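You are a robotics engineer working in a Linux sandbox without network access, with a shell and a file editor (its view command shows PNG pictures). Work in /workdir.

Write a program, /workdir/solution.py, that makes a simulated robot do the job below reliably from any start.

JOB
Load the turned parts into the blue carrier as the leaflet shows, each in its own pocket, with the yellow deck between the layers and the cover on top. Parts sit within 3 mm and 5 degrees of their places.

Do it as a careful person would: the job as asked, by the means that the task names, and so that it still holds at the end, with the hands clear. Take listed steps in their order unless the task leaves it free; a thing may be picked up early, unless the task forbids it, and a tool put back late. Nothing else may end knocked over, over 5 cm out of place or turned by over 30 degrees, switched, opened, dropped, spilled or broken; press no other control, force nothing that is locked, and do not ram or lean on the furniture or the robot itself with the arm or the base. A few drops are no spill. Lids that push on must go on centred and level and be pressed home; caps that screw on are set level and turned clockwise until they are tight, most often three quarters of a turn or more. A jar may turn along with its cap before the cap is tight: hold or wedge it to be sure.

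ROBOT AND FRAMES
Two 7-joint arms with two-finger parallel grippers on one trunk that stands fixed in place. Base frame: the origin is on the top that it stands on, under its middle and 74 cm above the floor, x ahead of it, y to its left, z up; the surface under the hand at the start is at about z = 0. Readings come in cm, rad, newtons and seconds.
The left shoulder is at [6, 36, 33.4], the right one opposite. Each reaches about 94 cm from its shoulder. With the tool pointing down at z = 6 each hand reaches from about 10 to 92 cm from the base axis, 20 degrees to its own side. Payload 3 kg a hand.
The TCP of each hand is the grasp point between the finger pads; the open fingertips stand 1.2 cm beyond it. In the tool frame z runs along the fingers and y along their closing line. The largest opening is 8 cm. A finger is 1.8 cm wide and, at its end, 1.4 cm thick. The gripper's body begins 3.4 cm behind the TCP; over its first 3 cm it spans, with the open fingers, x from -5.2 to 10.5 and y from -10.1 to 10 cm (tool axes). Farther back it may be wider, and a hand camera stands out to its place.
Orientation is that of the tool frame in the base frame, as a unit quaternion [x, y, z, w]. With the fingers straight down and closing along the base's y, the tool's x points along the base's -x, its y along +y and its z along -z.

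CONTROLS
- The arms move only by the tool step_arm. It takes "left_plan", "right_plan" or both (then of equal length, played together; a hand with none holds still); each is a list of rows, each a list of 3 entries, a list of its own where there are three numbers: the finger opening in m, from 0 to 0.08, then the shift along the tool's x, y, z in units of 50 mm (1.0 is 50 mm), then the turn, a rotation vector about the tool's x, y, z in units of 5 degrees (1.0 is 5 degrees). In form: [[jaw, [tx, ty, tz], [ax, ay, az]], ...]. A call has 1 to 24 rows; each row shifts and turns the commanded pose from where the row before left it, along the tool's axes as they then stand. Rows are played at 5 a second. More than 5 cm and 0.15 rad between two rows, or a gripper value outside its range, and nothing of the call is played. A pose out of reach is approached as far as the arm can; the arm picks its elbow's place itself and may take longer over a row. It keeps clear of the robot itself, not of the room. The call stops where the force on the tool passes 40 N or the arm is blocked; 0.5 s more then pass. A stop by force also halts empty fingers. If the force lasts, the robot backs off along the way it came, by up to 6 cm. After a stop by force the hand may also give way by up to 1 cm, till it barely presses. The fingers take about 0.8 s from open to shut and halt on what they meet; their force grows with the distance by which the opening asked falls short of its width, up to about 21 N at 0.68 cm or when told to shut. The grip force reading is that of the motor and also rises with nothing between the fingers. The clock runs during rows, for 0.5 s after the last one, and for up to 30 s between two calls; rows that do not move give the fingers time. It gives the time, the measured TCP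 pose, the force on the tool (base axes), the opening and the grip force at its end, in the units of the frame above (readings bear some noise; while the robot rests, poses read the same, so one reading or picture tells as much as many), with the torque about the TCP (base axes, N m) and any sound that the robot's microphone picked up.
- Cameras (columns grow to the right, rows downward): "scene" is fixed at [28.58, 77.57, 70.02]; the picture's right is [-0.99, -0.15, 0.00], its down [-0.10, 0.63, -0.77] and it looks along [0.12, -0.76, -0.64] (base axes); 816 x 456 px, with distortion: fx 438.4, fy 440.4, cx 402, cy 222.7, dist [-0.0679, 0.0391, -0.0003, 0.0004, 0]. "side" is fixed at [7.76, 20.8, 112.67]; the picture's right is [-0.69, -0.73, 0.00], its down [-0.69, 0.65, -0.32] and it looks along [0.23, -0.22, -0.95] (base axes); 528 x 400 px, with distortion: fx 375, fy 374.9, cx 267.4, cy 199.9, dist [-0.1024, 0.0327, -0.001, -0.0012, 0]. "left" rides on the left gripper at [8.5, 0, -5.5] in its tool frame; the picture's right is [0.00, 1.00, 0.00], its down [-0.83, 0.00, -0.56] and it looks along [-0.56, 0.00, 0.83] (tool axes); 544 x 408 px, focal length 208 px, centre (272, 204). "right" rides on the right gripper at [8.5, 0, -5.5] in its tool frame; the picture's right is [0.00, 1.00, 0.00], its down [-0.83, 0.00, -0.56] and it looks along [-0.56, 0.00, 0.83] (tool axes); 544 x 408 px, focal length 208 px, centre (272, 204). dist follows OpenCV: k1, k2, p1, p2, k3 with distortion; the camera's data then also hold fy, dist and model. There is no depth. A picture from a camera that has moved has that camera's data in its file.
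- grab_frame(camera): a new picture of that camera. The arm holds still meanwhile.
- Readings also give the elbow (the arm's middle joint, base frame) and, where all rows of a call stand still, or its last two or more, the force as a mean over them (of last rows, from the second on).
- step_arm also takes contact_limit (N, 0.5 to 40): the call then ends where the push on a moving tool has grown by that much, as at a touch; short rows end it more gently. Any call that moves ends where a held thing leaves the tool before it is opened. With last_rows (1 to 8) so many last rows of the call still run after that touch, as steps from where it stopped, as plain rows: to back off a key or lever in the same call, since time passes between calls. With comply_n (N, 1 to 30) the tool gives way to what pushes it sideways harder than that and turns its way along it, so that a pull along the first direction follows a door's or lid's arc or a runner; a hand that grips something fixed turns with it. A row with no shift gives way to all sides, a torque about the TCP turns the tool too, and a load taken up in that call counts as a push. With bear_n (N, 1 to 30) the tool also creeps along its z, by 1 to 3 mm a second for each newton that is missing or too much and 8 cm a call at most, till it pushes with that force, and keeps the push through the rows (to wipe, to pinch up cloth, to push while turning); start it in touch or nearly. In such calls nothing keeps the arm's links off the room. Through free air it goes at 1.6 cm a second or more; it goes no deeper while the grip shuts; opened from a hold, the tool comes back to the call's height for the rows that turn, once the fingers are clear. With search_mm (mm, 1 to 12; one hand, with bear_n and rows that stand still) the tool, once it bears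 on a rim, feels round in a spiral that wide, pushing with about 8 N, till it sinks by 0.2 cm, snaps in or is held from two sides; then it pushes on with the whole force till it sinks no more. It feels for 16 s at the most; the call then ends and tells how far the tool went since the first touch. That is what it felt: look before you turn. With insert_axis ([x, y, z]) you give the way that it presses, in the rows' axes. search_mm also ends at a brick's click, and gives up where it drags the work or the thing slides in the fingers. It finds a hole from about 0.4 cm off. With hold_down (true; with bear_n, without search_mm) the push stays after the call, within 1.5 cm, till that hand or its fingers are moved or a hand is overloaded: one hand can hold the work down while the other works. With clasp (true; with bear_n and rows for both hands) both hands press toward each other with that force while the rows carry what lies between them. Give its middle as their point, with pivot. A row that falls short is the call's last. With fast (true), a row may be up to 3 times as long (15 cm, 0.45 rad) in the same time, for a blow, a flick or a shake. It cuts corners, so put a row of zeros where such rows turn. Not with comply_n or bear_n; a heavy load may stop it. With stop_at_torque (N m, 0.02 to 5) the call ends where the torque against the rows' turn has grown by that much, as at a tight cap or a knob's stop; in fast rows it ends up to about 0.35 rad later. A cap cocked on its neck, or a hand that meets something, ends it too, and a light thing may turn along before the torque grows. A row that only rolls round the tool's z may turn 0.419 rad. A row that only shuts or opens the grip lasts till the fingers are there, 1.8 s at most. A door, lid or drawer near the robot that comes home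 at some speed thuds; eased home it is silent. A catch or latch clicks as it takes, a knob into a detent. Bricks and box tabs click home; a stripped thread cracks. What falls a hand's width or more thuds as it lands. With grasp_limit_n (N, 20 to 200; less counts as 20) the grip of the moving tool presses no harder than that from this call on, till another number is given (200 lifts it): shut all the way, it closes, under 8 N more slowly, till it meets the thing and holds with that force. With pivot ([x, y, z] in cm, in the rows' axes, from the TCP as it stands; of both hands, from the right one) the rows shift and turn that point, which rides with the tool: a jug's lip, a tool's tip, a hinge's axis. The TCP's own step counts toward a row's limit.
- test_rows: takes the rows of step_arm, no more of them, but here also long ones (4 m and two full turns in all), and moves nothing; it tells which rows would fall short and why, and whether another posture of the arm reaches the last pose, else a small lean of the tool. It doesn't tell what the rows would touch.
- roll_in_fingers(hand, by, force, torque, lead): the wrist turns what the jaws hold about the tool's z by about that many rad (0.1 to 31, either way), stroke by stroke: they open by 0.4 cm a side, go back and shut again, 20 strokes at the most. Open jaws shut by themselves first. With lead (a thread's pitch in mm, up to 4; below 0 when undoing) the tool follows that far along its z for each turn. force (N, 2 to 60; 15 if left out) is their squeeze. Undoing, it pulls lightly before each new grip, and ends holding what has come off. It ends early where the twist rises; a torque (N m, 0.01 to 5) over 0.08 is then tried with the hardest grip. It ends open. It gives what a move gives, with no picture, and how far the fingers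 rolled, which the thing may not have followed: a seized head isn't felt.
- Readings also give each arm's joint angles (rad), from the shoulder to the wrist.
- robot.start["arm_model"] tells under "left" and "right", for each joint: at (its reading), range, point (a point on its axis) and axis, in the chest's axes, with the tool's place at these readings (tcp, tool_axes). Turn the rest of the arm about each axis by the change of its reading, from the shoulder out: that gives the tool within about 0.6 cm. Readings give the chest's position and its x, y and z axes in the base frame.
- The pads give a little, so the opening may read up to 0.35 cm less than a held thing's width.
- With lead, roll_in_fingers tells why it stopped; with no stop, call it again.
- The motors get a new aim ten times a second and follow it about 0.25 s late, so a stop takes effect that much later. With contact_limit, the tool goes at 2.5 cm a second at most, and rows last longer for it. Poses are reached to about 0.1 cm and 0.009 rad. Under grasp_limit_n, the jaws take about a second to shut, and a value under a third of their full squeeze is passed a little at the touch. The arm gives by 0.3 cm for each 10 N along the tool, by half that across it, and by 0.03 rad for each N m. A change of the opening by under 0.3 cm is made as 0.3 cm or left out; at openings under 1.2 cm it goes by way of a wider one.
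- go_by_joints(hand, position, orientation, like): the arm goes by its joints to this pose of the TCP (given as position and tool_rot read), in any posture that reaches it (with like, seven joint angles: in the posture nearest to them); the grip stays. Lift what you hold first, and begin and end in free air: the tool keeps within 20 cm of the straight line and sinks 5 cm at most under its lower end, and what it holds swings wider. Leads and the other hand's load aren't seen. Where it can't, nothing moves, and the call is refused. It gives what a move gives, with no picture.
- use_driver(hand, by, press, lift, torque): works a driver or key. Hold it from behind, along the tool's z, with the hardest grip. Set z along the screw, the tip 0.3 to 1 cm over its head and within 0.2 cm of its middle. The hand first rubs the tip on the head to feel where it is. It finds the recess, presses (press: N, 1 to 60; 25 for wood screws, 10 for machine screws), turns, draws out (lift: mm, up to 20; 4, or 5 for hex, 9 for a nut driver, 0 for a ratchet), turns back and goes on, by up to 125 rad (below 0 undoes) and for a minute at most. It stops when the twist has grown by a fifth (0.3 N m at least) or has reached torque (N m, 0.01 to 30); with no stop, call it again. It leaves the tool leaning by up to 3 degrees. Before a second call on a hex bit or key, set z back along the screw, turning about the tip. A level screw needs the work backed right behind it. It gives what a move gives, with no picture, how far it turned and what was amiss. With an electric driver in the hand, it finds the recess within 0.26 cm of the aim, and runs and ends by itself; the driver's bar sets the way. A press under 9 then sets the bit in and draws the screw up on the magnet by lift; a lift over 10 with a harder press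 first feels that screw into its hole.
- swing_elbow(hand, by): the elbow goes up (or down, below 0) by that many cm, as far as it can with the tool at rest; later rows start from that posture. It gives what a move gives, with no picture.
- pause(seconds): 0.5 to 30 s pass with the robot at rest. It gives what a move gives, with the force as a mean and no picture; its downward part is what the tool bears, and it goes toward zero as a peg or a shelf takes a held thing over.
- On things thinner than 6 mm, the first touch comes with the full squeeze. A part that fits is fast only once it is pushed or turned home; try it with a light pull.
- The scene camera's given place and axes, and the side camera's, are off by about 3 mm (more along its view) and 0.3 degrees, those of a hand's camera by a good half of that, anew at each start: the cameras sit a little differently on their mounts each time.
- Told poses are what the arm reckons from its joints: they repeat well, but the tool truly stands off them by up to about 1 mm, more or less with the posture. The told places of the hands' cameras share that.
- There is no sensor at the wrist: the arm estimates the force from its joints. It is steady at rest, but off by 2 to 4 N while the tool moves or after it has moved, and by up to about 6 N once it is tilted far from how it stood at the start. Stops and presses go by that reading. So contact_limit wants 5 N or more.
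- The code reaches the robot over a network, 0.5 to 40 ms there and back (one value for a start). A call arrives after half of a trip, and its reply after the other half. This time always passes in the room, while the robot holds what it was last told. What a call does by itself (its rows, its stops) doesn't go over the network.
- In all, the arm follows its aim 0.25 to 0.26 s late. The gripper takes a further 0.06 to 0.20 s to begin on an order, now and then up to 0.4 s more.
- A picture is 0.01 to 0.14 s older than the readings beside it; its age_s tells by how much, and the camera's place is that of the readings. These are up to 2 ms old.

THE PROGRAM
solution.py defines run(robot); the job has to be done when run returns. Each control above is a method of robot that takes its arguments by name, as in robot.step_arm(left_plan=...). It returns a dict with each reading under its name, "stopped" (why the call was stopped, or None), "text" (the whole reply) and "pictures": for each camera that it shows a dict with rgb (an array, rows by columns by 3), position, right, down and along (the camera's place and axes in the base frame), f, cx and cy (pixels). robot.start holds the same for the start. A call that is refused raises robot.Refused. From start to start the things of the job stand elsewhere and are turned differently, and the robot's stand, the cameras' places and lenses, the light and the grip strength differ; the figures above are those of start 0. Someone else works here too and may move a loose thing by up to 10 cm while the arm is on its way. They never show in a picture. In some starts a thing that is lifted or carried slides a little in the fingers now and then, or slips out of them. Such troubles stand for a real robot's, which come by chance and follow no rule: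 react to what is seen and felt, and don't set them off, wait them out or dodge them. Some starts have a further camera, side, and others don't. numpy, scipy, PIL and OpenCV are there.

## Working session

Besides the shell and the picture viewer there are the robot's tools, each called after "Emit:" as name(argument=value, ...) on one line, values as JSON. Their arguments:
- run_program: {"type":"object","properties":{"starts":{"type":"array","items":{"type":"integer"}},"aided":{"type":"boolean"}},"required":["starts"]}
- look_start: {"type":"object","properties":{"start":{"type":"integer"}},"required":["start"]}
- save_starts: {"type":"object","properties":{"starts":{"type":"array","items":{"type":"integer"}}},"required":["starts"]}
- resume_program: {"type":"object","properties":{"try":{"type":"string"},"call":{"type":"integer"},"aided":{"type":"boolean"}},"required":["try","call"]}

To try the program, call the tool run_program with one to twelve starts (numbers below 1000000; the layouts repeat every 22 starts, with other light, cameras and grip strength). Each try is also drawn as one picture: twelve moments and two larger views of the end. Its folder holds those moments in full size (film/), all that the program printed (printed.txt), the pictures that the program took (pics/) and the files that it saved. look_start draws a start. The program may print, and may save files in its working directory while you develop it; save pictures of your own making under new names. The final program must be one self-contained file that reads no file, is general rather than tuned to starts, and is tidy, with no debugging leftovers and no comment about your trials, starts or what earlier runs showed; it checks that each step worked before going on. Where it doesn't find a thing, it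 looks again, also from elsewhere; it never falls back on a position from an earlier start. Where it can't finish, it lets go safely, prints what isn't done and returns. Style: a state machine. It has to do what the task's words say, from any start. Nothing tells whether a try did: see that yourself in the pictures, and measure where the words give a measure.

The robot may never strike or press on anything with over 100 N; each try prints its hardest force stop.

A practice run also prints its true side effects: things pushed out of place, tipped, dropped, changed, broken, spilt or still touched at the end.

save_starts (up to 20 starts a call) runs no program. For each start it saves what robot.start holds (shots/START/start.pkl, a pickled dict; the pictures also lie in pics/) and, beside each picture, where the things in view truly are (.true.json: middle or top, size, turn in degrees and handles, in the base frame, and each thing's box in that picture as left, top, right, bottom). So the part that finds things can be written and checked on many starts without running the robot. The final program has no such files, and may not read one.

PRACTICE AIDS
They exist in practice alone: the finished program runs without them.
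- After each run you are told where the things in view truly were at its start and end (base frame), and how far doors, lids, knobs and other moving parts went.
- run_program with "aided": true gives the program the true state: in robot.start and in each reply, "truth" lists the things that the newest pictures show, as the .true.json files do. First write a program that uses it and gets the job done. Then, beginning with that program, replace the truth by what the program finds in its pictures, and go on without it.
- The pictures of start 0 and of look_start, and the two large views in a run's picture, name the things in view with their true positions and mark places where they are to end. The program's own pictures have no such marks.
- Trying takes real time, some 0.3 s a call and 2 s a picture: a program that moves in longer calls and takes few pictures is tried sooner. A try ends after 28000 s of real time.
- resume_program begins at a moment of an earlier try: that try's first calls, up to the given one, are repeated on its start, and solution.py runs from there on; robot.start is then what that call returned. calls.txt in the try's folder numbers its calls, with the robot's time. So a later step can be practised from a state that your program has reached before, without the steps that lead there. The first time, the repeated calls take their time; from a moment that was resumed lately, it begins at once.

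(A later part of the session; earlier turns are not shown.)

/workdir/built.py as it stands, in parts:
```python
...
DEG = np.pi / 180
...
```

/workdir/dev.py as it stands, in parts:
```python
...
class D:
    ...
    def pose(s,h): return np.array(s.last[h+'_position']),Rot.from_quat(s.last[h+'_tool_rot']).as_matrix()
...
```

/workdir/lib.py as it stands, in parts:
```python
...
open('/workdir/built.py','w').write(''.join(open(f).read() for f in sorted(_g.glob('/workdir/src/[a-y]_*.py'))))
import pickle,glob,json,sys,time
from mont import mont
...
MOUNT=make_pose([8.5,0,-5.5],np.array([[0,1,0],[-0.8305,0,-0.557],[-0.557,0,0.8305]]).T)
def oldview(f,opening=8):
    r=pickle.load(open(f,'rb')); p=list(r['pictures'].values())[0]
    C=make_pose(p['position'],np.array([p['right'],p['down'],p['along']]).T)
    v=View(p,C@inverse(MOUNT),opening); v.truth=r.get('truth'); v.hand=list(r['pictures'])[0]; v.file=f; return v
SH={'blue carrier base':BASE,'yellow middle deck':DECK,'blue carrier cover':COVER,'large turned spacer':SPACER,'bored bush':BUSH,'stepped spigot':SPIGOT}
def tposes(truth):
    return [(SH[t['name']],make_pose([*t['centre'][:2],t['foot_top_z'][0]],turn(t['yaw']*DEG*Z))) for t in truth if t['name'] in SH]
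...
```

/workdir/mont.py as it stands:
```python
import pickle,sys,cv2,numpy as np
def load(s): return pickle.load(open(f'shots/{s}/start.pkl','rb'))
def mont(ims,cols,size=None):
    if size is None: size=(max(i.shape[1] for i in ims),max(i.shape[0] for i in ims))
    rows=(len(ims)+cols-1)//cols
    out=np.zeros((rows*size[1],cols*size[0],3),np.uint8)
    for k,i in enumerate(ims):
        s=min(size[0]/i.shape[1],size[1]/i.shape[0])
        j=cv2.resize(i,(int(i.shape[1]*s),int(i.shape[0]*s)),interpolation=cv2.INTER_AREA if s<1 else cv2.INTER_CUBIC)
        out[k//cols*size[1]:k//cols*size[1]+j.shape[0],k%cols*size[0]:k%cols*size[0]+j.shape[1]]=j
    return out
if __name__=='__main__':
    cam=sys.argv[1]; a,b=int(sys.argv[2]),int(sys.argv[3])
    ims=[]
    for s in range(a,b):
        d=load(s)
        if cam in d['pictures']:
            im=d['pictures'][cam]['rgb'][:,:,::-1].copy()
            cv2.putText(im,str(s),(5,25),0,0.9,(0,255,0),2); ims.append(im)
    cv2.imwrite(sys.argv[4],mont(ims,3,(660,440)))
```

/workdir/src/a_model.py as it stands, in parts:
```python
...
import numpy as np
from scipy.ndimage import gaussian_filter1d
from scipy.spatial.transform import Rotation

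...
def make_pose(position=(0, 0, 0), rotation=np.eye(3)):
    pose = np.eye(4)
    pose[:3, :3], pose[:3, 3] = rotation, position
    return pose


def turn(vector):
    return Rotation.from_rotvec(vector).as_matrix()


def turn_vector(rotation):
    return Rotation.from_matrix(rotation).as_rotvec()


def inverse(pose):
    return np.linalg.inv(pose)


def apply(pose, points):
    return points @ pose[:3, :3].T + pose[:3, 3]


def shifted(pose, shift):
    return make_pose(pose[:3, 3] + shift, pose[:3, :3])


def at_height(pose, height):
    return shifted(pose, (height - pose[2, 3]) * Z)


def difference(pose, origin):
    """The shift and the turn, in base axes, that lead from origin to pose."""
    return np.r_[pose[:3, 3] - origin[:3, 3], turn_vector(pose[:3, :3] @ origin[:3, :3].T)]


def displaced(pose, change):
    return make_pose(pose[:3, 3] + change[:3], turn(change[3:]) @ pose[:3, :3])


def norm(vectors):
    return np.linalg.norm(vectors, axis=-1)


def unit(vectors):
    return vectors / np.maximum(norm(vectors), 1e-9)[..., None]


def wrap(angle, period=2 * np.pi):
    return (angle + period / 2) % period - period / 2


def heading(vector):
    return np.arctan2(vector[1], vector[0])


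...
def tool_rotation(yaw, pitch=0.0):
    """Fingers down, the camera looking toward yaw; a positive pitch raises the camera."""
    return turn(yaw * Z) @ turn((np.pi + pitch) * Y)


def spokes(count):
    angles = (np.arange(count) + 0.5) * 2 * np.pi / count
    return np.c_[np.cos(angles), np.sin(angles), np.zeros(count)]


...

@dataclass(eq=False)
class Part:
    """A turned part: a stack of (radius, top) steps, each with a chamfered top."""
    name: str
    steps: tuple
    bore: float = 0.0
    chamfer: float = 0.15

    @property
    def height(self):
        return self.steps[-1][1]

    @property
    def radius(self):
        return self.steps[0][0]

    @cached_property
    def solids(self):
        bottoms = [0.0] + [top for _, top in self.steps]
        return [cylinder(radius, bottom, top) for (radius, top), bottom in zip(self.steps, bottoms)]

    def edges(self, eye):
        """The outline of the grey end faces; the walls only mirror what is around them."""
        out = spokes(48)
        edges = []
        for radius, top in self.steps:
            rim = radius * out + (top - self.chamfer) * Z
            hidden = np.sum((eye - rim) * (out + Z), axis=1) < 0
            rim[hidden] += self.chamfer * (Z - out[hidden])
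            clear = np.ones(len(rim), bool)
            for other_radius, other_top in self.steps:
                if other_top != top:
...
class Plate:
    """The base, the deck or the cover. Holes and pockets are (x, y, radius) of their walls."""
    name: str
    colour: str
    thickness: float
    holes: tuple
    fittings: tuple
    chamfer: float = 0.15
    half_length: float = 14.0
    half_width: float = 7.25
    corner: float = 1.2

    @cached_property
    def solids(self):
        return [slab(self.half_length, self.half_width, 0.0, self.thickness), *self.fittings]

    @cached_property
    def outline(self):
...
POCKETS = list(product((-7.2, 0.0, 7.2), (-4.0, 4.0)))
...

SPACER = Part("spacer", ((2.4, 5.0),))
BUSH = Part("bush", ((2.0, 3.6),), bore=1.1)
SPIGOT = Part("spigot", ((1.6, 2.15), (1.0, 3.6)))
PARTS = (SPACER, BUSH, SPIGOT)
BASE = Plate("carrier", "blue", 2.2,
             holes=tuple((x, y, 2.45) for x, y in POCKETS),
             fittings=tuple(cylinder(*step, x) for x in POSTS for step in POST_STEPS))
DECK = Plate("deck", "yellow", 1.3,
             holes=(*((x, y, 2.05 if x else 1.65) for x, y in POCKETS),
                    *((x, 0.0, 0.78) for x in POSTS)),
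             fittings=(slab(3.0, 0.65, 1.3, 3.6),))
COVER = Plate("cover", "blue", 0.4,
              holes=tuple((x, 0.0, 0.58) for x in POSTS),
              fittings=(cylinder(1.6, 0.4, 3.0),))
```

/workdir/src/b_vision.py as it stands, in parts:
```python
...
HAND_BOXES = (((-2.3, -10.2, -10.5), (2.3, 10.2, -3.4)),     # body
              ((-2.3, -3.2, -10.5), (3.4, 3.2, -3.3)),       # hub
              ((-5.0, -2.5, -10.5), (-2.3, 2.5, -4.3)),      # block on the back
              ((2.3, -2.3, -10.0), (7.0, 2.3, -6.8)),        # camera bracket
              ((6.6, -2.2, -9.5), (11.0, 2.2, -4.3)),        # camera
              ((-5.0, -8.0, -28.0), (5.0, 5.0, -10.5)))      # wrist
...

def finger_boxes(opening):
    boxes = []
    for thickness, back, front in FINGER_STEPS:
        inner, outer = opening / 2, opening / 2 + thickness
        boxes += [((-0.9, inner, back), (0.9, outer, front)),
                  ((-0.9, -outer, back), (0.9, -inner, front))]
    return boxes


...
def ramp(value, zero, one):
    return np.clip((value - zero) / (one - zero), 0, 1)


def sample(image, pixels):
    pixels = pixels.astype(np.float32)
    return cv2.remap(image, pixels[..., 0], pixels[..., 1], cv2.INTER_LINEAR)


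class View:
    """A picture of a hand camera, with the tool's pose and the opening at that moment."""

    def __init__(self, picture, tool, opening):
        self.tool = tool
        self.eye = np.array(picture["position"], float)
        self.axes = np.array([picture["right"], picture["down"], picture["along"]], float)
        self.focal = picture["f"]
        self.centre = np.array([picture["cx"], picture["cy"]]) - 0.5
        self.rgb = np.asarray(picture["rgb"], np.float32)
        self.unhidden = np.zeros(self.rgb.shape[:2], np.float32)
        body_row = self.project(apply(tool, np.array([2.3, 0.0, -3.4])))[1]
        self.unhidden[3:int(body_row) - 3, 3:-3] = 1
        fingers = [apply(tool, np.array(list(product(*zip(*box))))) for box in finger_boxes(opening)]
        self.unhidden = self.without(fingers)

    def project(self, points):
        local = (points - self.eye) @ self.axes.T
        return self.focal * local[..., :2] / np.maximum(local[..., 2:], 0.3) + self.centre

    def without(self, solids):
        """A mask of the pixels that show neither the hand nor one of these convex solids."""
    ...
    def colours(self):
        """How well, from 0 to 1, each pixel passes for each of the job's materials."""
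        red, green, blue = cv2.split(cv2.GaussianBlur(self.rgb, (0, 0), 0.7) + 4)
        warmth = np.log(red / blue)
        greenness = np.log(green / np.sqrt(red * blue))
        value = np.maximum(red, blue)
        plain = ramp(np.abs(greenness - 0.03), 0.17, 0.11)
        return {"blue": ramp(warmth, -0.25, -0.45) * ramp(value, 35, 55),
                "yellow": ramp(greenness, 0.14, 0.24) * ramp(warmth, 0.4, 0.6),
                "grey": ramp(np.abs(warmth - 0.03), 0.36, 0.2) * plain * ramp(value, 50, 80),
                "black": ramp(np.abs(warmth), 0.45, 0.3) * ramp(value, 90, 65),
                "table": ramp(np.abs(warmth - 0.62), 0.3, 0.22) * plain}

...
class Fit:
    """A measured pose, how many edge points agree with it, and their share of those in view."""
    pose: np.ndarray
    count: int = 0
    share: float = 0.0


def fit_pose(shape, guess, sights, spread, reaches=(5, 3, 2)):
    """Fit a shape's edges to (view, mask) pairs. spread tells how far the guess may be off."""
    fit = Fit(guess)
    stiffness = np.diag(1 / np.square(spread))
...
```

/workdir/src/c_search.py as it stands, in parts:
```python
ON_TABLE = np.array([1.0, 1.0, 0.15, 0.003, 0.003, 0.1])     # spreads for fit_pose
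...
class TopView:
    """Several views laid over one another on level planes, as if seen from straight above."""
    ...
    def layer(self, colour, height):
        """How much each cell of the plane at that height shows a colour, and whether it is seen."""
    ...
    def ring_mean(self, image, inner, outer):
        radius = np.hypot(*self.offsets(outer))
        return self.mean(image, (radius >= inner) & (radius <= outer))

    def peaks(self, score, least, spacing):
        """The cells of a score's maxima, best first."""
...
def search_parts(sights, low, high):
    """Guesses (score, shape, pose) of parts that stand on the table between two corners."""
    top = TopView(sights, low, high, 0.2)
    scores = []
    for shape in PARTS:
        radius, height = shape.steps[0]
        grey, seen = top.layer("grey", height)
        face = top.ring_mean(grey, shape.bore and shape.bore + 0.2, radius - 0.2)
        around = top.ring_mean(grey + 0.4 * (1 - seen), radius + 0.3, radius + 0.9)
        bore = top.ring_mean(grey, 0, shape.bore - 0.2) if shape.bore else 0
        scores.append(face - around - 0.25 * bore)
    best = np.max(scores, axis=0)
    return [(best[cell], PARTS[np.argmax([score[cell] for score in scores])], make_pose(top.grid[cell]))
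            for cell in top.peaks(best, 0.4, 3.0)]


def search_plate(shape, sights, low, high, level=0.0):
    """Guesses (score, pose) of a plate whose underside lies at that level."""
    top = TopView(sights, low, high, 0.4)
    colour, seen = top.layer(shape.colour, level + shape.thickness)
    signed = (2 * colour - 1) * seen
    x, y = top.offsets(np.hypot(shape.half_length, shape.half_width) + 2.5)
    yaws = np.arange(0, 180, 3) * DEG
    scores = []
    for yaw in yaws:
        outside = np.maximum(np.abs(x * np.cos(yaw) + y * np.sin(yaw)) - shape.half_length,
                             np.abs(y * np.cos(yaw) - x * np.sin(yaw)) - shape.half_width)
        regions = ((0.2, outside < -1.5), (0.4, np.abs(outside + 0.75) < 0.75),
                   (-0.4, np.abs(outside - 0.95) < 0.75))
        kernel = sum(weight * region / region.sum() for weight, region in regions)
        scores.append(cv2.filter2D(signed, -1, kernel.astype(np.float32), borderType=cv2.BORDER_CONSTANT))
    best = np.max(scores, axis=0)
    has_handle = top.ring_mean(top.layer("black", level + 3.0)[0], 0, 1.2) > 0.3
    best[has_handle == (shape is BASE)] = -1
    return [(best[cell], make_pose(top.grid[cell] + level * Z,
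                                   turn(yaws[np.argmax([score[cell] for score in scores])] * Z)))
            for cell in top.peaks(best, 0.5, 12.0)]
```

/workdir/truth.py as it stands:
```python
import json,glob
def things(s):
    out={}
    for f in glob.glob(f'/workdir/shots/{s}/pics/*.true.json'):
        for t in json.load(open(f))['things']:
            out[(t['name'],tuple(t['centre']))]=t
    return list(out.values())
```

View /workdir/tmp/a.png

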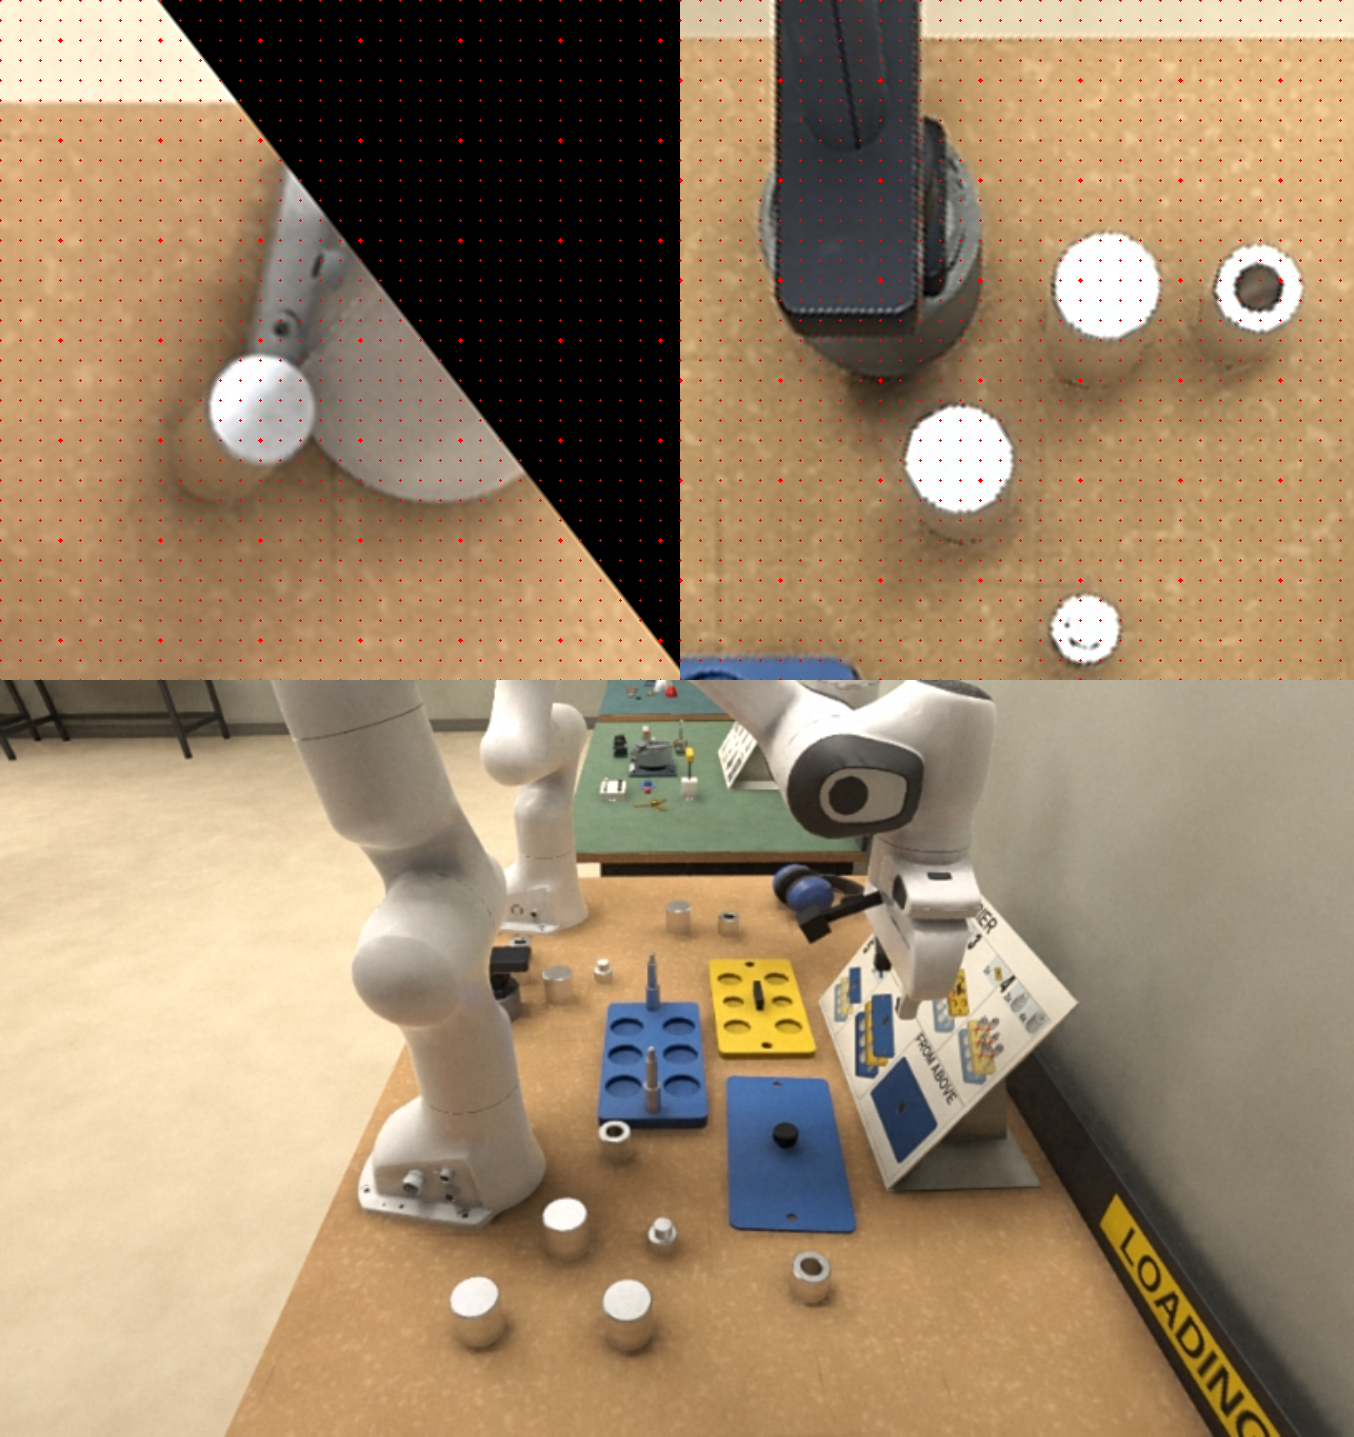

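```bash
cd /workdir; cat > src/d_arm.py <<'E'


# --------------------------------------------------------------------------------------------
# An arm
# --------------------------------------------------------------------------------------------

class Kinematics:
    """The chain of joints of one arm. Its methods take and give stacks of postures and poses."""

    def __init__(self, start, name):
        model = start["arm_model"][name]
        chest = make_pose(start["chest position"], np.array(start["chest axes"]).T)
        self.rest = np.array(model["at"])
        self.low, self.high = np.array(model["range"]).T
        self.points = apply(chest, np.array(model["point"]))
        self.axes = unit(np.array(model["axis"]) @ chest[:3, :3].T)
        self.tool = chest @ make_pose(model["tcp"], np.array(model["tool_axes"]).T)
        self.shoulder = self.points[0]
        self.inward = np.sign(self.axes[0, 2])

    def forward(self, postures):
        """The tool's poses, and the points and axes of the joints."""
        angles = (np.atleast_2d(postures) - self.rest)[..., None, None]
        cross = np.cross(np.eye(3), self.axes[:, None])
        turns = np.eye(3) + np.sin(angles) * cross + (1 - np.cos(angles)) * (cross @ cross)
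        frame = np.tile(np.eye(4), (len(angles), 1, 1))
        points, axes = [], []
        for joint in range(7):
            points.append(frame[:, :3, :3] @ self.points[joint] + frame[:, :3, 3])
            axes.append(frame[:, :3, :3] @ self.axes[joint])
            frame[:, :3, :3] = frame[:, :3, :3] @ turns[:, joint]
            frame[:, :3, 3] = points[-1] - frame[:, :3, :3] @ self.points[joint]
        return frame @ self.tool, np.stack(points, 1), np.stack(axes, 1)

    def solve(self, poses, seeds=None):
        """Postures with the elbow up for these poses, and whether each reaches its pose."""
        poses = np.reshape(poses, (-1, 4, 4))
        postures = np.tile([0, 0, 0, 2.3, 0, 0.84, 0], (len(poses), 1))
        bearing = heading((poses[:, :3, 3] - self.shoulder).T)
        yaw = heading(poses[:, :3, 1].T) - np.pi / 2
        middle = (self.low[6] + self.high[6]) / 2
        postures[:, 0] = self.inward * bearing
        postures[:, 6] = middle + wrap(self.inward * (bearing - yaw) - middle)
        if seeds is not None:
            postures[:] = seeds
        freedom = np.array([1, 1, 0.25, 1, 1, 1, 1])
        for _ in range(40):
            tools, points, axes = self.forward(postures)
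            miss = np.c_[(poses[:, :3, 3] - tools[:, :3, 3]) / 30,
                         turn_vector(poses[:, :3, :3] @ tools[:, :3, :3].transpose(0, 2, 1))]
            effect = np.concatenate([np.cross(axes, tools[:, None, :3, 3] - points) / 30, axes], 2)
            effect *= freedom[:, None]
            gram = effect.transpose(0, 2, 1) @ effect + 1e-3 * np.eye(6)
            step = freedom * (effect @ np.linalg.solve(gram, miss[..., None]))[..., 0]
            step /= np.maximum(1, np.abs(step).max(axis=1, keepdims=True) / 0.4)
            postures = np.clip(postures + step, self.low + 0.1, self.high - 0.1)
        return postures, norm(miss) < 2e-3

    def links(self, posture):
        """Spheres (x, y, z, radius) round the links from the shoulder to the wrist."""
        joints = self.forward(posture)[1][0, [1, 2, 3, 5, 6]]
        centres = np.concatenate([np.linspace(a, b, 6) for a, b in zip(joints, joints[1:])])
        return np.c_[centres, np.full(len(centres), 8.0)]


class Arm:
    """Moves one arm and keeps its readings."""

    def __init__(self, robot, name):
        self.robot, self.name = robot, name
        self.chain = Kinematics(robot.start, name)
        self.foot = self.chain.shoulder * [1, 1, 0]
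        self.mount_error = np.zeros(3)
        self.read(robot.start)
        self.aim, self.jaw = self.pose, min(self.width, 8.0)

    def read(self, reply):
        """Take the readings from a reply, and tell whether its call ran to its end."""
        rotation = Rotation.from_quat(reply[self.name + "_tool_rot"]).as_matrix()
        self.pose = make_pose(reply[self.name + "_position"], rotation)
        self.posture = np.array(reply[self.name + "_joint angles"])
        self.width = reply[self.name + "_width"]
        return not reply["stopped"]

    def rows_to(self, goal, step):
        change = difference(goal, self.aim)
        count = int(max(1, np.ceil(norm(change[:3]) / step), np.ceil(norm(change[3:]) / 0.12)))
        rows = []
        for index in range(count):
            axes = displaced(self.aim, change * index / count)[:3, :3]
            rows.append([self.jaw / 100, (change[:3] @ axes / count / 5).tolist(),
                         (change[3:] @ axes / count / (5 * DEG)).tolist()])
        return rows

    def still_rows(self, count):
        return [[self.jaw / 100, [0, 0, 0], [0, 0, 0]]] * count

    def play(self, rows, **options):
        return all(self.read(self.robot.step_arm(**{self.name + "_plan": rows[first:first + 24]}, **options))
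                   for first in range(0, len(rows), 24))

    def move(self, goal, step=3.0, **options):
        """Go straight to a pose, and tell whether nothing stopped the arm."""
        arrived = self.play(self.rows_to(goal, step), **options)
        miss = difference(self.pose, goal)
        self.aim = displaced(goal, miss / 2) if arrived and norm(miss[:3]) < 0.3 else self.pose
        return arrived

    def feel(self, goal, force=9.0, step=2.0):
        """Go slowly toward a pose until something is touched, and tell whether nothing was."""
        return self.move(goal, step, contact_limit=force)

    def can_reach(self, goal):
        reply = self.robot.test_rows(**{self.name + "_plan": self.rows_to(goal, 3.0)})
        return "short" not in reply["text"]

    def swing(self, goal, posture):
        """Go by the joints to a pose and a posture."""
        try:
            arrived = self.read(self.robot.go_by_joints(
                hand=self.name, position=goal[:3, 3].tolist(), like=posture.tolist(),
                orientation=Rotation.from_matrix(goal[:3, :3]).as_quat().tolist()))
        except self.robot.Refused:
            return False
        self.aim = self.pose
        return arrived

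    def set_jaw(self, opening):
        """Move the fingers alone."""
        self.jaw = float(np.clip(opening, 0.0, 8.0))
        self.play(self.still_rows(1))

    def look(self):
        self.read(self.robot.pause(seconds=0.5))
        picture = self.robot.grab_frame(camera=self.name)["pictures"][self.name]
        return View(picture, self)

    def posed(self, bearing, radius, height, pitch):
        """A pose that faces away from the arm's foot; a positive bearing is toward the other arm."""
        yaw = self.chain.inward * bearing
        return make_pose(self.foot + radius * turn(yaw * Z) @ X + height * Z, tool_rotation(yaw, pitch))
E
python - <<'E'
s=open('/workdir/src/b_vision.py').read()
s=s.replace('''    """A picture of a hand camera, with the tool's pose and the opening at that moment."""

    def __init__(self, picture, tool, opening):
        self.tool = tool
        self.eye = np.array(picture["position"], float)
''','''    """A picture that an arm's camera has just taken."""

    def __init__(self, picture, arm):
        self.arm, self.tool = arm, arm.pose
        self.told_eye = np.array(picture["position"], float)
''').replace("apply(tool, np.array([2.3","apply(arm.pose, np.array([2.3").replace('''        fingers = [apply(tool, np.array(list(product(*zip(*box))))) for box in finger_boxes(opening)]
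        self.unhidden = self.without(fingers)
''','''        self.unhidden = self.without(apply(arm.pose, corners(box)) for box in finger_boxes(arm.width))

    @property
    def eye(self):
        return self.told_eye + self.arm.mount_error @ self.axes
''').replace('''def finger_boxes(''','''def corners(box):
    return np.array(list(product(*zip(*box))))


def finger_boxes(''')
open('/workdir/src/b_vision.py','w').write(s)
s=open('/workdir/lib.py').read()
s=s.replace("v=View(p,C@inverse(MOUNT),opening)","v=View(p,NS(pose=C@inverse(MOUNT),width=opening,mount_error=np.zeros(3)))").replace("import pickle,","from types import SimpleNamespace as NS\nimport pickle,")
open('/workdir/lib.py','w').write(s)
E
python - <<'E'
import sys; sys.path.insert(0,'/workdir')
from truth import *
from collections import Counter
for s in range(22):
    T=things(s)+ (things(s+22) if s+22<40 else [])
    a=Counter(t['name'][:18] for t in things(s)); b=Counter(t['name'][:18] for t in things(s+22))
    print(s,sum(a.values()),sum(b.values()),[t['centre'][:2] for t in T if 'base' in t['name']],[t['centre'][:2] for t in T if 'deck' in t['name']],[t['centre'][:2] for t in T if 'leaf' in t['name']])
E
```

```text
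0 16 16 [[31.5, -10.0]] [[49.1, 6.4], [49.1, 6.4]] [[69.5, -1.5], [69.5, -1.5]]
1 16 16 [[31.5, 10.0]] [[48.8, 25.1], [48.8, 25.1]] [[68.8, 8.2], [68.8, 8.2]]
2 16 16 [] [[50.4, 3.3], [50.4, 3.4]] [[69.9, -17.0], [69.9, -17.0]]
3 16 16 [] [[50.8, 0.1], [50.8, 0.1]] [[69.9, -23.1], [69.9, -23.1]]
4 16 16 [] [[50.5, 6.3], [50.5, 6.3]] [[70.9, -4.4], [70.9, -4.4]]
5 16 16 [] [[49.1, 13.9], [49.1, 13.9]] [[69.7, -15.8], [69.7, -15.8]]
6 16 16 [[31.5, 10.0]] [[50.2, 30.5], [50.2, 30.5]] [[70.8, 8.3], [70.8, 8.3]]
7 16 16 [[31.5, 10.0]] [[50.3, 31.8], [50.3, 31.8]] [[69.9, 13.2], [69.9, 13.2]]
8 16 16 [] [[43.5, 0.4], [43.5, 0.4]] [[63.8, -19.2], [63.8, -19.2]]
9 16 16 [] [[49.9, -6.5], [49.9, -6.5]] [[70.9, -12.3], [70.9, -12.3]]
10 16 16 [] [[48.5, 5.8], [48.5, 5.8]] [[69.8, -16.8], [69.8, -16.8]]
11 16 16 [[31.5, -20.0]] [[49.5, -3.5], [49.5, -3.5]] [[69.8, -13.3], [69.8, -13.3]]
12 16 16 [[31.5, 10.0], [31.5, 10.0]] [[50.3, 26.9], [50.3, 26.9]] [[70.0, 15.2], [70.0, 15.2]]
13 16 16 [[31.5, 10.0], [31.5, 10.0]] [[50.4, 27.6], [50.4, 27.6]] [[71.5, 12.5], [71.5, 12.5]]
14 16 16 [[31.5, 10.0]] [[48.9, 25.6], [48.9, 25.6]] [[70.3, 2.8], [70.3, 2.9]]
15 16 16 [] [[50.1, 5.7], [50.1, 5.7]] [[70.7, -13.2], [70.7, -13.2]]
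16 16 16 [] [[50.1, 8.6], [50.1, 8.6]] [[69.4, -7.2], [69.4, -7.2]]
17 16 16 [[31.5, -20.0]] [[48.8, -3.1], [48.8, -3.1]] [[69.0, -19.2]]
18 16 0 [[31.5, 20.0]] [[49.7, 43.2]] [[69.8, 20.4]]
19 16 0 [] [[49.8, 6.1]] [[70.4, -6.9]]
20 16 0 [] [[48.8, 3.0]] [[70.8, -15.4]]
21 16 0 [[31.5, 20.0]] [[50.0, 37.8]] [[71.0, 15.9]]
```

```bash
cd /workdir; python - <<'E'
s=open('src/a_model.py').read()
s=s.replace('''    steps: tuple
    bore: float = 0.0
''','''    steps: tuple
    grip_height: float
    bore: float = 0.0
''').replace('''    @cached_property
    def solids(self):
        bottoms''','''    @property
    def grip_width(self):
        return 2 * self.steps[-1][0]

    @cached_property
    def solids(self):
        bottoms''').replace('''    fittings: tuple
''','''    fittings: tuple
    grip_height: float = 0.0
    grip_width: float = 0.0
''').replace("((2.4, 5.0),))","((2.4, 5.0),), grip_height=3.8)").replace("bore=1.1)","grip_height=2.8, bore=1.1)").replace("(1.0, 3.6)))","(1.0, 3.6)), grip_height=3.65)")
s=s.replace("1.3, 3.6),))","1.3, 3.6),), grip_height=2.9, grip_width=6.0)").replace("0.4, 3.0),))","0.4, 3.0),), grip_height=2.3, grip_width=3.2)")
s+='''

@dataclass(eq=False)
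class Seat:
    """A thing's place in the carrier's frame. From the height `entry` down, it is guided."""
    shape: object
    pose: np.ndarray
    entry: float


LAYERS = ([Seat(SPACER, make_pose((x, y, 1.1)), 2.2) for x, y in POCKETS],
          [Seat(DECK, make_pose(6.3 * Z), 12.2)],
          [Seat(BUSH if x else SPIGOT, make_pose((x, y, 6.7)), 7.6) for x, y in POCKETS],
          [Seat(COVER, make_pose(10.5 * Z), 12.2)])
PLATE_SEATS = {layer[0].shape: layer[0] for layer in LAYERS[1::2]}


@dataclass(eq=False)
class Thing:
    shape: object
    pose: np.ndarray
    seat: Seat = None

    @property
    def place(self):
        return self.pose[:3, 3]

    @property
    def solids(self):
        return [apply(self.pose, solid) for solid in self.shape.solids]
'''
open('src/a_model.py','w').write(s)
s=open('src/c_search.py').read()
s=s.replace('''    has_handle = top.ring_mean(top.layer("black", level + 3.0)[0], 0, 1.2) > 0.3
    best[has_handle == (shape is BASE)] = -1
''','''    if shape is COVER:
        best[top.ring_mean(top.layer("blue", level + 3.0)[0], 0, 1.2) > 0.4] = -1    # no knob
''').replace("top.peaks(best, 0.4, 3.0)","top.peaks(best, 0.55, 3.0)")
open('src/c_search.py','w').write(s)
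s=open('src/b_vision.py').read()
s=s.replace('''                "black": ramp(np.abs(warmth), 0.45, 0.3) * ramp(value, 90, 65),\n''','')
open('src/b_vision.py','w').write(s)
E
cat > src/e_world.py <<'E'


# --------------------------------------------------------------------------------------------
# What is known of the table
# --------------------------------------------------------------------------------------------

AREA = (np.array([-12.0, -100.0]), np.array([85.0, 100.0]))
FOOT_SPHERES = np.array([*((0, 0, z, 7.0) for z in range(0, 36, 3)),
                         *((x, 0, z, 7.0) for x in (-4, -8) for z in (0, 5)),
                         *((x, y * (7.5 + x / 6), 0, 2.0) for x in range(-12, 2, 2) for y in (-1, 1))])
STAND_SPHERES = np.array([(-max(0, z - 9) / 2, 0, z, 5.5) for z in range(0, 48, 3)], float)


def as_spheres(points, radius=0.0):
    return np.c_[points, np.full(len(points), radius)]


class World:
    """The things of the job, and what else takes up room."""

    def __init__(self, arms):
        self.arms = arms
        self.things = []
        self.fixed = np.concatenate([STAND_SPHERES, *(FOOT_SPHERES + [*arm.foot, 0] for arm in arms)])
        self.clutter = np.empty((0, 4))
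        self.bare_table = np.empty((0, 3))

    def plate(self, shape):
        return next((thing for thing in self.things if thing.shape is shape), None)

    def gauge(self):
        """The topmost plate of the carrier, which tells where the carrier is."""
        mounted = [plate for plate in map(self.plate, (COVER, DECK)) if plate and plate.seat]
        return mounted[0] if mounted else self.plate(BASE)

    def seat_pose(self, seat):
        return self.plate(BASE).pose @ seat.pose

    def occupant(self, seat):
        return next((thing for thing in self.things if thing.seat is seat), None)

    def open_seats(self):
        """The empty seats of the lowest layer that has any."""
        empty = ([seat for seat in layer if not self.occupant(seat)] for layer in LAYERS)
        return next(filter(None, empty), [])

    def put(self, thing, pose):
        """Note a thing's pose. The carrier and all that is in it move as one."""
        thing.pose = pose
        if thing.seat:
            self.plate(BASE).pose = pose @ inverse(thing.seat.pose)
        for other in self.things:
            if other.seat:
                other.pose = self.seat_pose(other.seat)

    def mask(self, view, level, unless=()):
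        """The pixels in which nothing that is known hides the plane at that level."""
        solids = [solid for thing in self.things if thing not in unless for solid in thing.solids]
        solids += [solid for thing in unless if isinstance(thing.shape, Plate) for solid in thing.solids[1:]]
        return view.without(np.maximum(solid, [-np.inf, -np.inf, level]) for solid in solids
                            if solid[:, 2].max() > level + 0.3)

    def measure(self, thing, views, spread=ON_TABLE, reaches=(5, 3, 2)):
        """Fit a thing's pose near where it is thought to be."""
        level = np.median(thing.solids[0][:, 2][thing.shape.solids[0][:, 2] == thing.shape.solids[0][:, 2].max()])
        sights = [(view, self.mask(view, level, [thing])) for view in views]
        return fit_pose(thing.shape, thing.pose, sights, spread, reaches)

    def confirm(self, guess, views):
        """The best fit of a guess in any one of the three views that look most steeply at it."""
        steepest = sorted(views, key=lambda view: unit(guess.place - view.eye)[2])[:3]
        return max((self.measure(guess, [view]) for view in steepest),
                   key=lambda fit: (fit.good, fit.count * fit.share))

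    def is_taken(self, place, unless=()):
        """Whether a thing that is already known lies at this place."""
        for thing in self.things:
            local = np.abs(apply(inverse(thing.pose), place))
            if isinstance(thing.shape, Plate):
                inside = local[0] < thing.shape.half_length and local[1] < thing.shape.half_width
            else:
                inside = norm(local) < 3.0
            if inside and thing not in unless:
                return True
        return False

    def find_plate(self, shape, views, level=0.0, unless=()):
        """The pose of a plate wherever it shows in these views, or None."""
        sights = [(view, view.unhidden) for view in views]
        for _, pose in search_plate(shape, sights, *AREA, level):
            fit = self.confirm(Thing(shape, pose), views) if not unless else None
            if fit.good and abs(fit.pose[2, 3] - level) < 0.7 and not self.is_taken(pose[:3, 3]):
                return fit.pose
        return None

    def add_loose_parts(self, views, area=AREA):
        """Note the parts that these views show on the table and that are not yet known."""
        sights = [(view, view.unhidden) for view in views]
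        for _, shape, pose in search_parts(sights, *area):
            if not self.is_taken(pose[:3, 3]):
                fit = self.confirm(Thing(shape, pose), views)
                if fit.good and abs(fit.pose[2, 3]) < 0.7:
                    self.things.append(Thing(shape, fit.pose))

    def calibrate(self, views):
        """Find how far each camera sits off its told place, by how the views of the plates differ."""
        plates = [thing for thing in self.things if isinstance(thing.shape, Plate) and not thing.seat]
        rows, sides = [np.eye(6, 6 + 2 * len(plates)) * 0.2], [np.zeros(6)]
        for view, (index, plate) in product(views, enumerate(plates)):
            fit = self.measure(plate, [view], ON_TABLE * [1, 1, 4, 1, 1, 1])
            if fit.good and fit.count > 110:
                row = np.zeros((3, 6 + 2 * len(plates)))
                row[:, 3 * self.arms.index(view.arm):][:, :3] = -view.axes.T
                row[:2, 6 + 2 * index:][:, :2] = np.eye(2)
                rows.append(row)
                sides.append(fit.pose[:3, 3] - view.arm.mount_error @ view.axes)
        errors = np.linalg.lstsq(np.concatenate(rows), np.concatenate(sides), rcond=None)[0]
        for arm, error in zip(self.arms, errors[:6].reshape(2, 3)):
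            arm.mount_error = np.clip(error, -0.5, 0.5)

    def map_clutter(self, views):
        """Take as clutter what no view sees through to the bare table or to a known thing."""
        cell, levels = 1.5, np.arange(0, 28, 3.0)
        grid = TopView([], *AREA, cell).grid
        seen = np.zeros(grid.shape[:2], bool)
        free = np.zeros((len(levels), *seen.shape), bool)
        robot = [sphere[:3] + (sphere[3] + 1) * np.r_[spokes(12), [Z]] for sphere in self.fixed]
        for view in views:
            known = [solid for thing in self.things for solid in thing.solids] + robot
            clear = np.maximum(view.colours["table"], 1 - view.without(known)) * view.unhidden
            seen |= sample(view.unhidden, view.project(grid)) > 0.5
            for index, level in enumerate(levels):
                free[index:] |= sample(clear, view.project(grid + level * Z)) > 0.5
        solid = binary_opening(~free & seen, np.ones((1, 2, 2)))
        index, row, column = np.nonzero(solid & ~binary_erosion(solid, border_value=1))
        self.clutter = as_spheres(grid[row, column] + levels[index, None] * Z, cell)
        self.bare_table = grid[binary_erosion(seen & ~solid[0], iterations=5)]

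    def obstacles(self, arm, unless=()):
        """Spheres on all that is known to be in an arm's way."""
        spheres = [self.fixed]
        spheres += [as_spheres(solid) for thing in self.things if thing not in unless
                    for solid in thing.solids]
        for other in self.arms:
            if other is not arm:
                spheres += [other.chain.links(other.posture), as_spheres([apply(other.pose, -7 * Z)], 12)]
        return np.concatenate(spheres)
E
cat > src/f_plan.py <<'E'


# --------------------------------------------------------------------------------------------
# Planning
# --------------------------------------------------------------------------------------------

TRAVEL_HEIGHT = 19.0    # of the TCP: a held thing then clears the carrier's posts
APPROACH_GAP = 1.8      # how much wider than a thing the fingers are opened to take it
RELEASE_GAP = 0.9       # and to let go of it
LEAST_CLEARANCE = 0.25
YAWS = np.arange(0, 360, 15) * DEG
PITCHES = np.array([20, 35, 45, 55, -20]) * DEG


def clearance(tool, boxes, spheres):
    """The least distance between boxes in the tool's frame and spheres."""
    spheres = spheres[norm(spheres[:, :3] - apply(tool, -10 * Z)) < 28 + spheres[:, 3]]
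    if not len(spheres):
        return np.inf
    low, high = np.array(boxes).transpose(1, 0, 2)
    local = apply(inverse(tool), spheres[:, :3])[:, None]
    return np.min(norm(local - np.clip(local, low, high)) - spheres[:, 3:])


def sphere_clearance(some, others):
    if not len(others):
        return np.inf
    return np.min(cdist(some[:, :3], others[:, :3]) - some[:, 3:] - others[:, 3])


def tightness(gap):
    return np.clip(2.0 - gap, 0.0, 2.5) ** 2


@dataclass
class Goal:
    """A pose of the tool that is reached straight down from the travel height."""
    arm: Arm
    tool: np.ndarray
    cost: float = 0.0
    target: object = None
    posture: np.ndarray = None

    @property
    def hover(self):
        return at_height(self.tool, TRAVEL_HEIGHT)


class Planner:
    def __init__(self, world):
        self.world = world

    def best(self, goals, opening, floor=0.0, unless=()):
        """The cheapest of one arm's goals that it reaches with room for the hand, or None."""
        boxes = [*HAND_BOXES, *finger_boxes(opening)]
        outline = np.concatenate([corners(box) for box in boxes])
        goals = [goal for goal in goals if apply(goal.tool, outline)[:, 2].min() > floor + 0.1]
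        if not goals:
            return None
        arm = goals[0].arm
        low, low_reached = arm.chain.solve([goal.tool for goal in goals])
        high, high_reached = arm.chain.solve([goal.hover for goal in goals], low)
        slack = np.minimum(np.minimum(low, high) - arm.chain.low, arm.chain.high - np.maximum(low, high))
        costs = (np.array([goal.cost for goal in goals]) + 0.2 * np.abs(high - arm.posture).max(axis=1)
                 + 4 * np.maximum(0.35 - slack.min(axis=1), 0))
        obstacles = self.world.obstacles(arm, unless)
        obstacles = obstacles[obstacles[:, 2] + obstacles[:, 3] > floor + 0.2]
        foreign = obstacles[norm(obstacles[:, :2] - arm.foot[:2]) > 13]
        best = None
        for index in np.argsort(costs):
            if best and costs[index] >= best.cost:
                break
            if not (low_reached[index] and high_reached[index]):
                continue
            goal, links = goals[index], arm.chain.links(low[index])
            way = [goal.tool, shifted(goal.tool, 4 * Z), goal.hover]
            gap = min(sphere_clearance(links, foreign), *(clearance(tool, boxes, obstacles) for tool in way))
            if gap < LEAST_CLEARANCE:
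                continue
            clutter_gap = min(sphere_clearance(links[12:], self.world.clutter),
                              clearance(goal.tool, boxes, self.world.clutter))
            goal.cost = costs[index] + tightness(gap) + tightness(clutter_gap)
            goal.posture = high[index]
            goal.gaps = gap, clutter_gap  # DEV
            if not best or goal.cost < best.cost:
                best = goal
        return best

    def grasp(self, thing, arm, pitched):
        """The best way for an arm to take a thing, with the fingers straight down or pitched."""
        shape = thing.shape
        point = apply(thing.pose, shape.grip_height * Z)
        if isinstance(shape, Plate):
            yaws, pitches = heading(thing.pose[:3, 1]) + np.array([0, np.pi]), [0.0]
        else:
            yaws, pitches = heading(point - arm.foot) + YAWS, PITCHES if pitched else [0.0]
        stretch = max(0.0, norm(point - arm.foot) - 62) / 6
        goals = [Goal(arm, make_pose(point + 0.25 * bool(pitch) * Z, tool_rotation(yaw, pitch)),
                      stretch + 2 * bool(pitch) + 2 * abs(pitch), thing)
                 for yaw, pitch in product(yaws, pitches)]
        return self.best(goals, shape.grip_width + APPROACH_GAP, unless=[thing])

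    def seating(self, arm, thing, in_hand, seats):
        """The best seat for a held thing, and the tool's pose there."""
        turns = (0, np.pi) if isinstance(thing.shape, Plate) else np.arange(0, 360, 7.5) * DEG
        goals = [Goal(arm, self.world.seat_pose(seat) @ make_pose(rotation=turn(angle * Z)) @ inverse(in_hand),
                      target=seat) for seat, angle in product(seats, turns)]
        gauge = self.world.gauge()
        for goal in goals:
            goal.cost = 0.1 * max(0.0, (gauge.place - goal.tool[:3, 3]) @ goal.tool[:3, 0] - 4)
        return self.best(goals, arm.width + RELEASE_GAP, gauge.place[2] + gauge.shape.thickness, [thing])

    def setting_down(self, arm, thing, in_hand):
        """A pose for standing a held part on the table where it can be taken from above."""
        spots = self.world.bare_table
        radius = norm(spots - arm.foot)
        spots = spots[(radius > 36) & (radius < 62)]
        others = np.concatenate([self.world.obstacles(arm, [thing]), self.world.clutter])
        others = others[others[:, 2] < 4]
        room = np.min(cdist(spots[:, :2], others[:, :2]) - others[:, 3], axis=1)
        costs = np.maximum(12 - room, 0) / 2 + norm(spots - thing.place) / 20
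        goals = []
        for _ in range(8):
            index = np.argmin(costs)
            if room[index] > 5:
                goals += [Goal(arm, make_pose(spots[index], turn(yaw * Z)) @ inverse(in_hand), costs[index])
                          for yaw in YAWS]
            costs[norm(spots - spots[index]) < 8] = np.inf
        return self.best(goals, arm.width + APPROACH_GAP, unless=[thing])

    def route(self, arm, pose, posture, held=None):
        """Legs (pose, posture) by which the arm can swing to a pose, the clearest of a few."""
        boxes = [*HAND_BOXES, *finger_boxes(arm.width)]
        if held:
            points = apply(inverse(arm.pose), np.concatenate(held.solids))
            boxes.append((points.min(axis=0), points.max(axis=0)))
        obstacles = np.concatenate([self.world.obstacles(arm, [held]), self.world.clutter])
        halfway = (arm.posture + posture) / 2
        turned = arm.chain.forward(halfway)[0][0]
        outward = unit((turned[:3, 3] - arm.foot) * [1, 1, 0])
        middle = (arm.pose[:3, 3] + pose[:3, 3]) / 2
        radius = max((middle - arm.foot) @ outward, 36.0)
        vias = [make_pose(arm.foot + radius * outward + (middle[2] + rise) * Z, turned[:3, :3])
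                for rise in (1, 7, 14)]
        routes = [[(via, via_posture), (pose, posture)]
                  for via, via_posture, reached in zip(vias, *arm.chain.solve(vias, halfway)) if reached]
        if norm(turned[:3, 3] - middle) < 12 or not routes:
            routes.insert(0, [(pose, posture)])
        wanted = min(2.0, *(clearance(end, boxes, obstacles) - 0.3 for end in (arm.pose, pose)))
        gaps = []
        for legs in routes:
            postures = [arm.posture] + [leg[1] for leg in legs]
            way = np.concatenate([np.linspace(a, b, 12) for a, b in zip(postures, postures[1:])])
            gaps.append(min(clearance(tool, boxes, obstacles) for tool in arm.chain.forward(way)[0]))
            if gaps[-1] >= max(wanted, LEAST_CLEARANCE):
                break
        return routes[int(np.argmax(gaps))]
E
python - <<'E'
s=open('/workdir/src/a_model.py').read()
s=s.replace("from scipy.ndimage import gaussian_filter1d\n","from scipy.ndimage import binary_erosion, binary_opening, gaussian_filter1d\nfrom scipy.spatial.distance import cdist\n")
open('/workdir/src/a_model.py','w').write(s)
s=open('/workdir/src/b_vision.py').read()
s=s.replace('''    share: float = 0.0
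''','''    share: float = 0.0

    @property
    def good(self):
        return self.count >= 20 and self.share >= 0.65
''')
open('/workdir/src/b_vision.py','w').write(s)
s=open('/workdir/src/e_world.py').read()
s=s.replace("level=0.0, unless=()):\n        \"\"\"The pose of a plate","level=0.0):\n        \"\"\"The pose of a plate").replace(" if not unless else None","")
open('/workdir/src/e_world.py','w').write(s)
E
cat > t_survey.py <<'E'
from lib import *
from mont import load
ims=[]
for s in(0,1,4,8,18,20):
    rb=NS(start=load(s)); arms=[Arm(rb,'left'),Arm(rb,'right')]
    V=[oldview(f) for f in sorted(glob.glob(f'runs/007_start{s}/f*survey*.pkl'))]
    for v in V: v.arm=arms[v.hand=='right']
    TT=tposes({(t['name'],tuple(np.round(np.array(t['centre'])/1).tolist())):t for v in V for t in v.truth}.values())
    W=World(arms); t=time.time()
    for sh in(COVER,DECK,BASE): W.things.append(Thing(sh,W.find_plate(sh,V)))
    W.calibrate(V); W.things=[]
    for sh in(COVER,DECK,BASE): W.things.append(Thing(sh,W.find_plate(sh,V)))
    W.add_loose_parts(V); W.map_clutter(V)
    print('start',s,arms[0].mount_error,arms[1].mount_error,len(W.things),len(W.clutter),round(time.time()-t,1),' '.join('%.2f'%min(norm(P[:3,3]-th.place) for q,P in TT if q is th.shape) for th in W.things))
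    im=np.zeros((300,600,3),np.uint8); px=lambda p:(int((100-p[1])*3),int((85-p[0])*3))
    for p in W.bare_table: cv2.circle(im,px(p),1,(0,90,0),-1)
    for p in W.clutter: cv2.circle(im,px(p),2,(255-int(p[2]*9),50,int(p[2]*9)),-1)
    for p in W.obstacles(arms[0]):
        if p[2]<13: cv2.circle(im,px(p),int(p[3]*3),(200,200,200),1)
    ims.append(im)
cv2.imwrite('tmp/a.png',mont(ims,2))
E
python t_survey.py
```

```text
start 0 [ 0.294 -0.276 -0.056] [ 0.4    0.376 -0.354] 15 4927 5.5 0.15 0.24 0.34 0.26 0.23 0.32 0.22 0.23 0.32 0.18 0.23 0.14 0.25 0.21 0.23
start 1 [ 0.056  0.116 -0.079] [-0.305  0.277  0.061] 15 5334 5.6 0.10 0.20 0.12 0.11 0.16 0.06 0.06 0.16 0.13 0.16 0.12 0.15 0.13 0.21 0.21
start 4 [0.046 0.01  0.199] [ 0.016  0.184 -0.28 ] 15 4871 5.8 0.14 0.28 0.20 0.20 0.28 0.21 0.22 0.14 0.18 0.11 0.14 0.20 0.16 0.13 0.11
start 8 [0.188 0.169 0.052] [ 0.193  0.097 -0.181] 15 4328 5.7 0.23 0.25 0.18 0.17 0.18 0.18 0.12 0.06 0.12 0.12 0.17 0.20 0.15 0.21 0.10
start 18 [ 0.103  0.228 -0.299] [-0.273  0.326  0.21 ] 15 5046 5.0 0.14 0.12 0.14 0.08 0.16 0.17 0.13 0.24 0.08 0.15 0.16 0.08 0.14 0.13 0.16
start 20 [ 0.071 -0.149  0.107] [ 0.123  0.067 -0.079] 15 4572 5.8 0.15 0.21 0.23 0.14 0.22 0.25 0.10 0.22 0.18 0.13 0.18 0.19 0.27 0.18 0.33
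```

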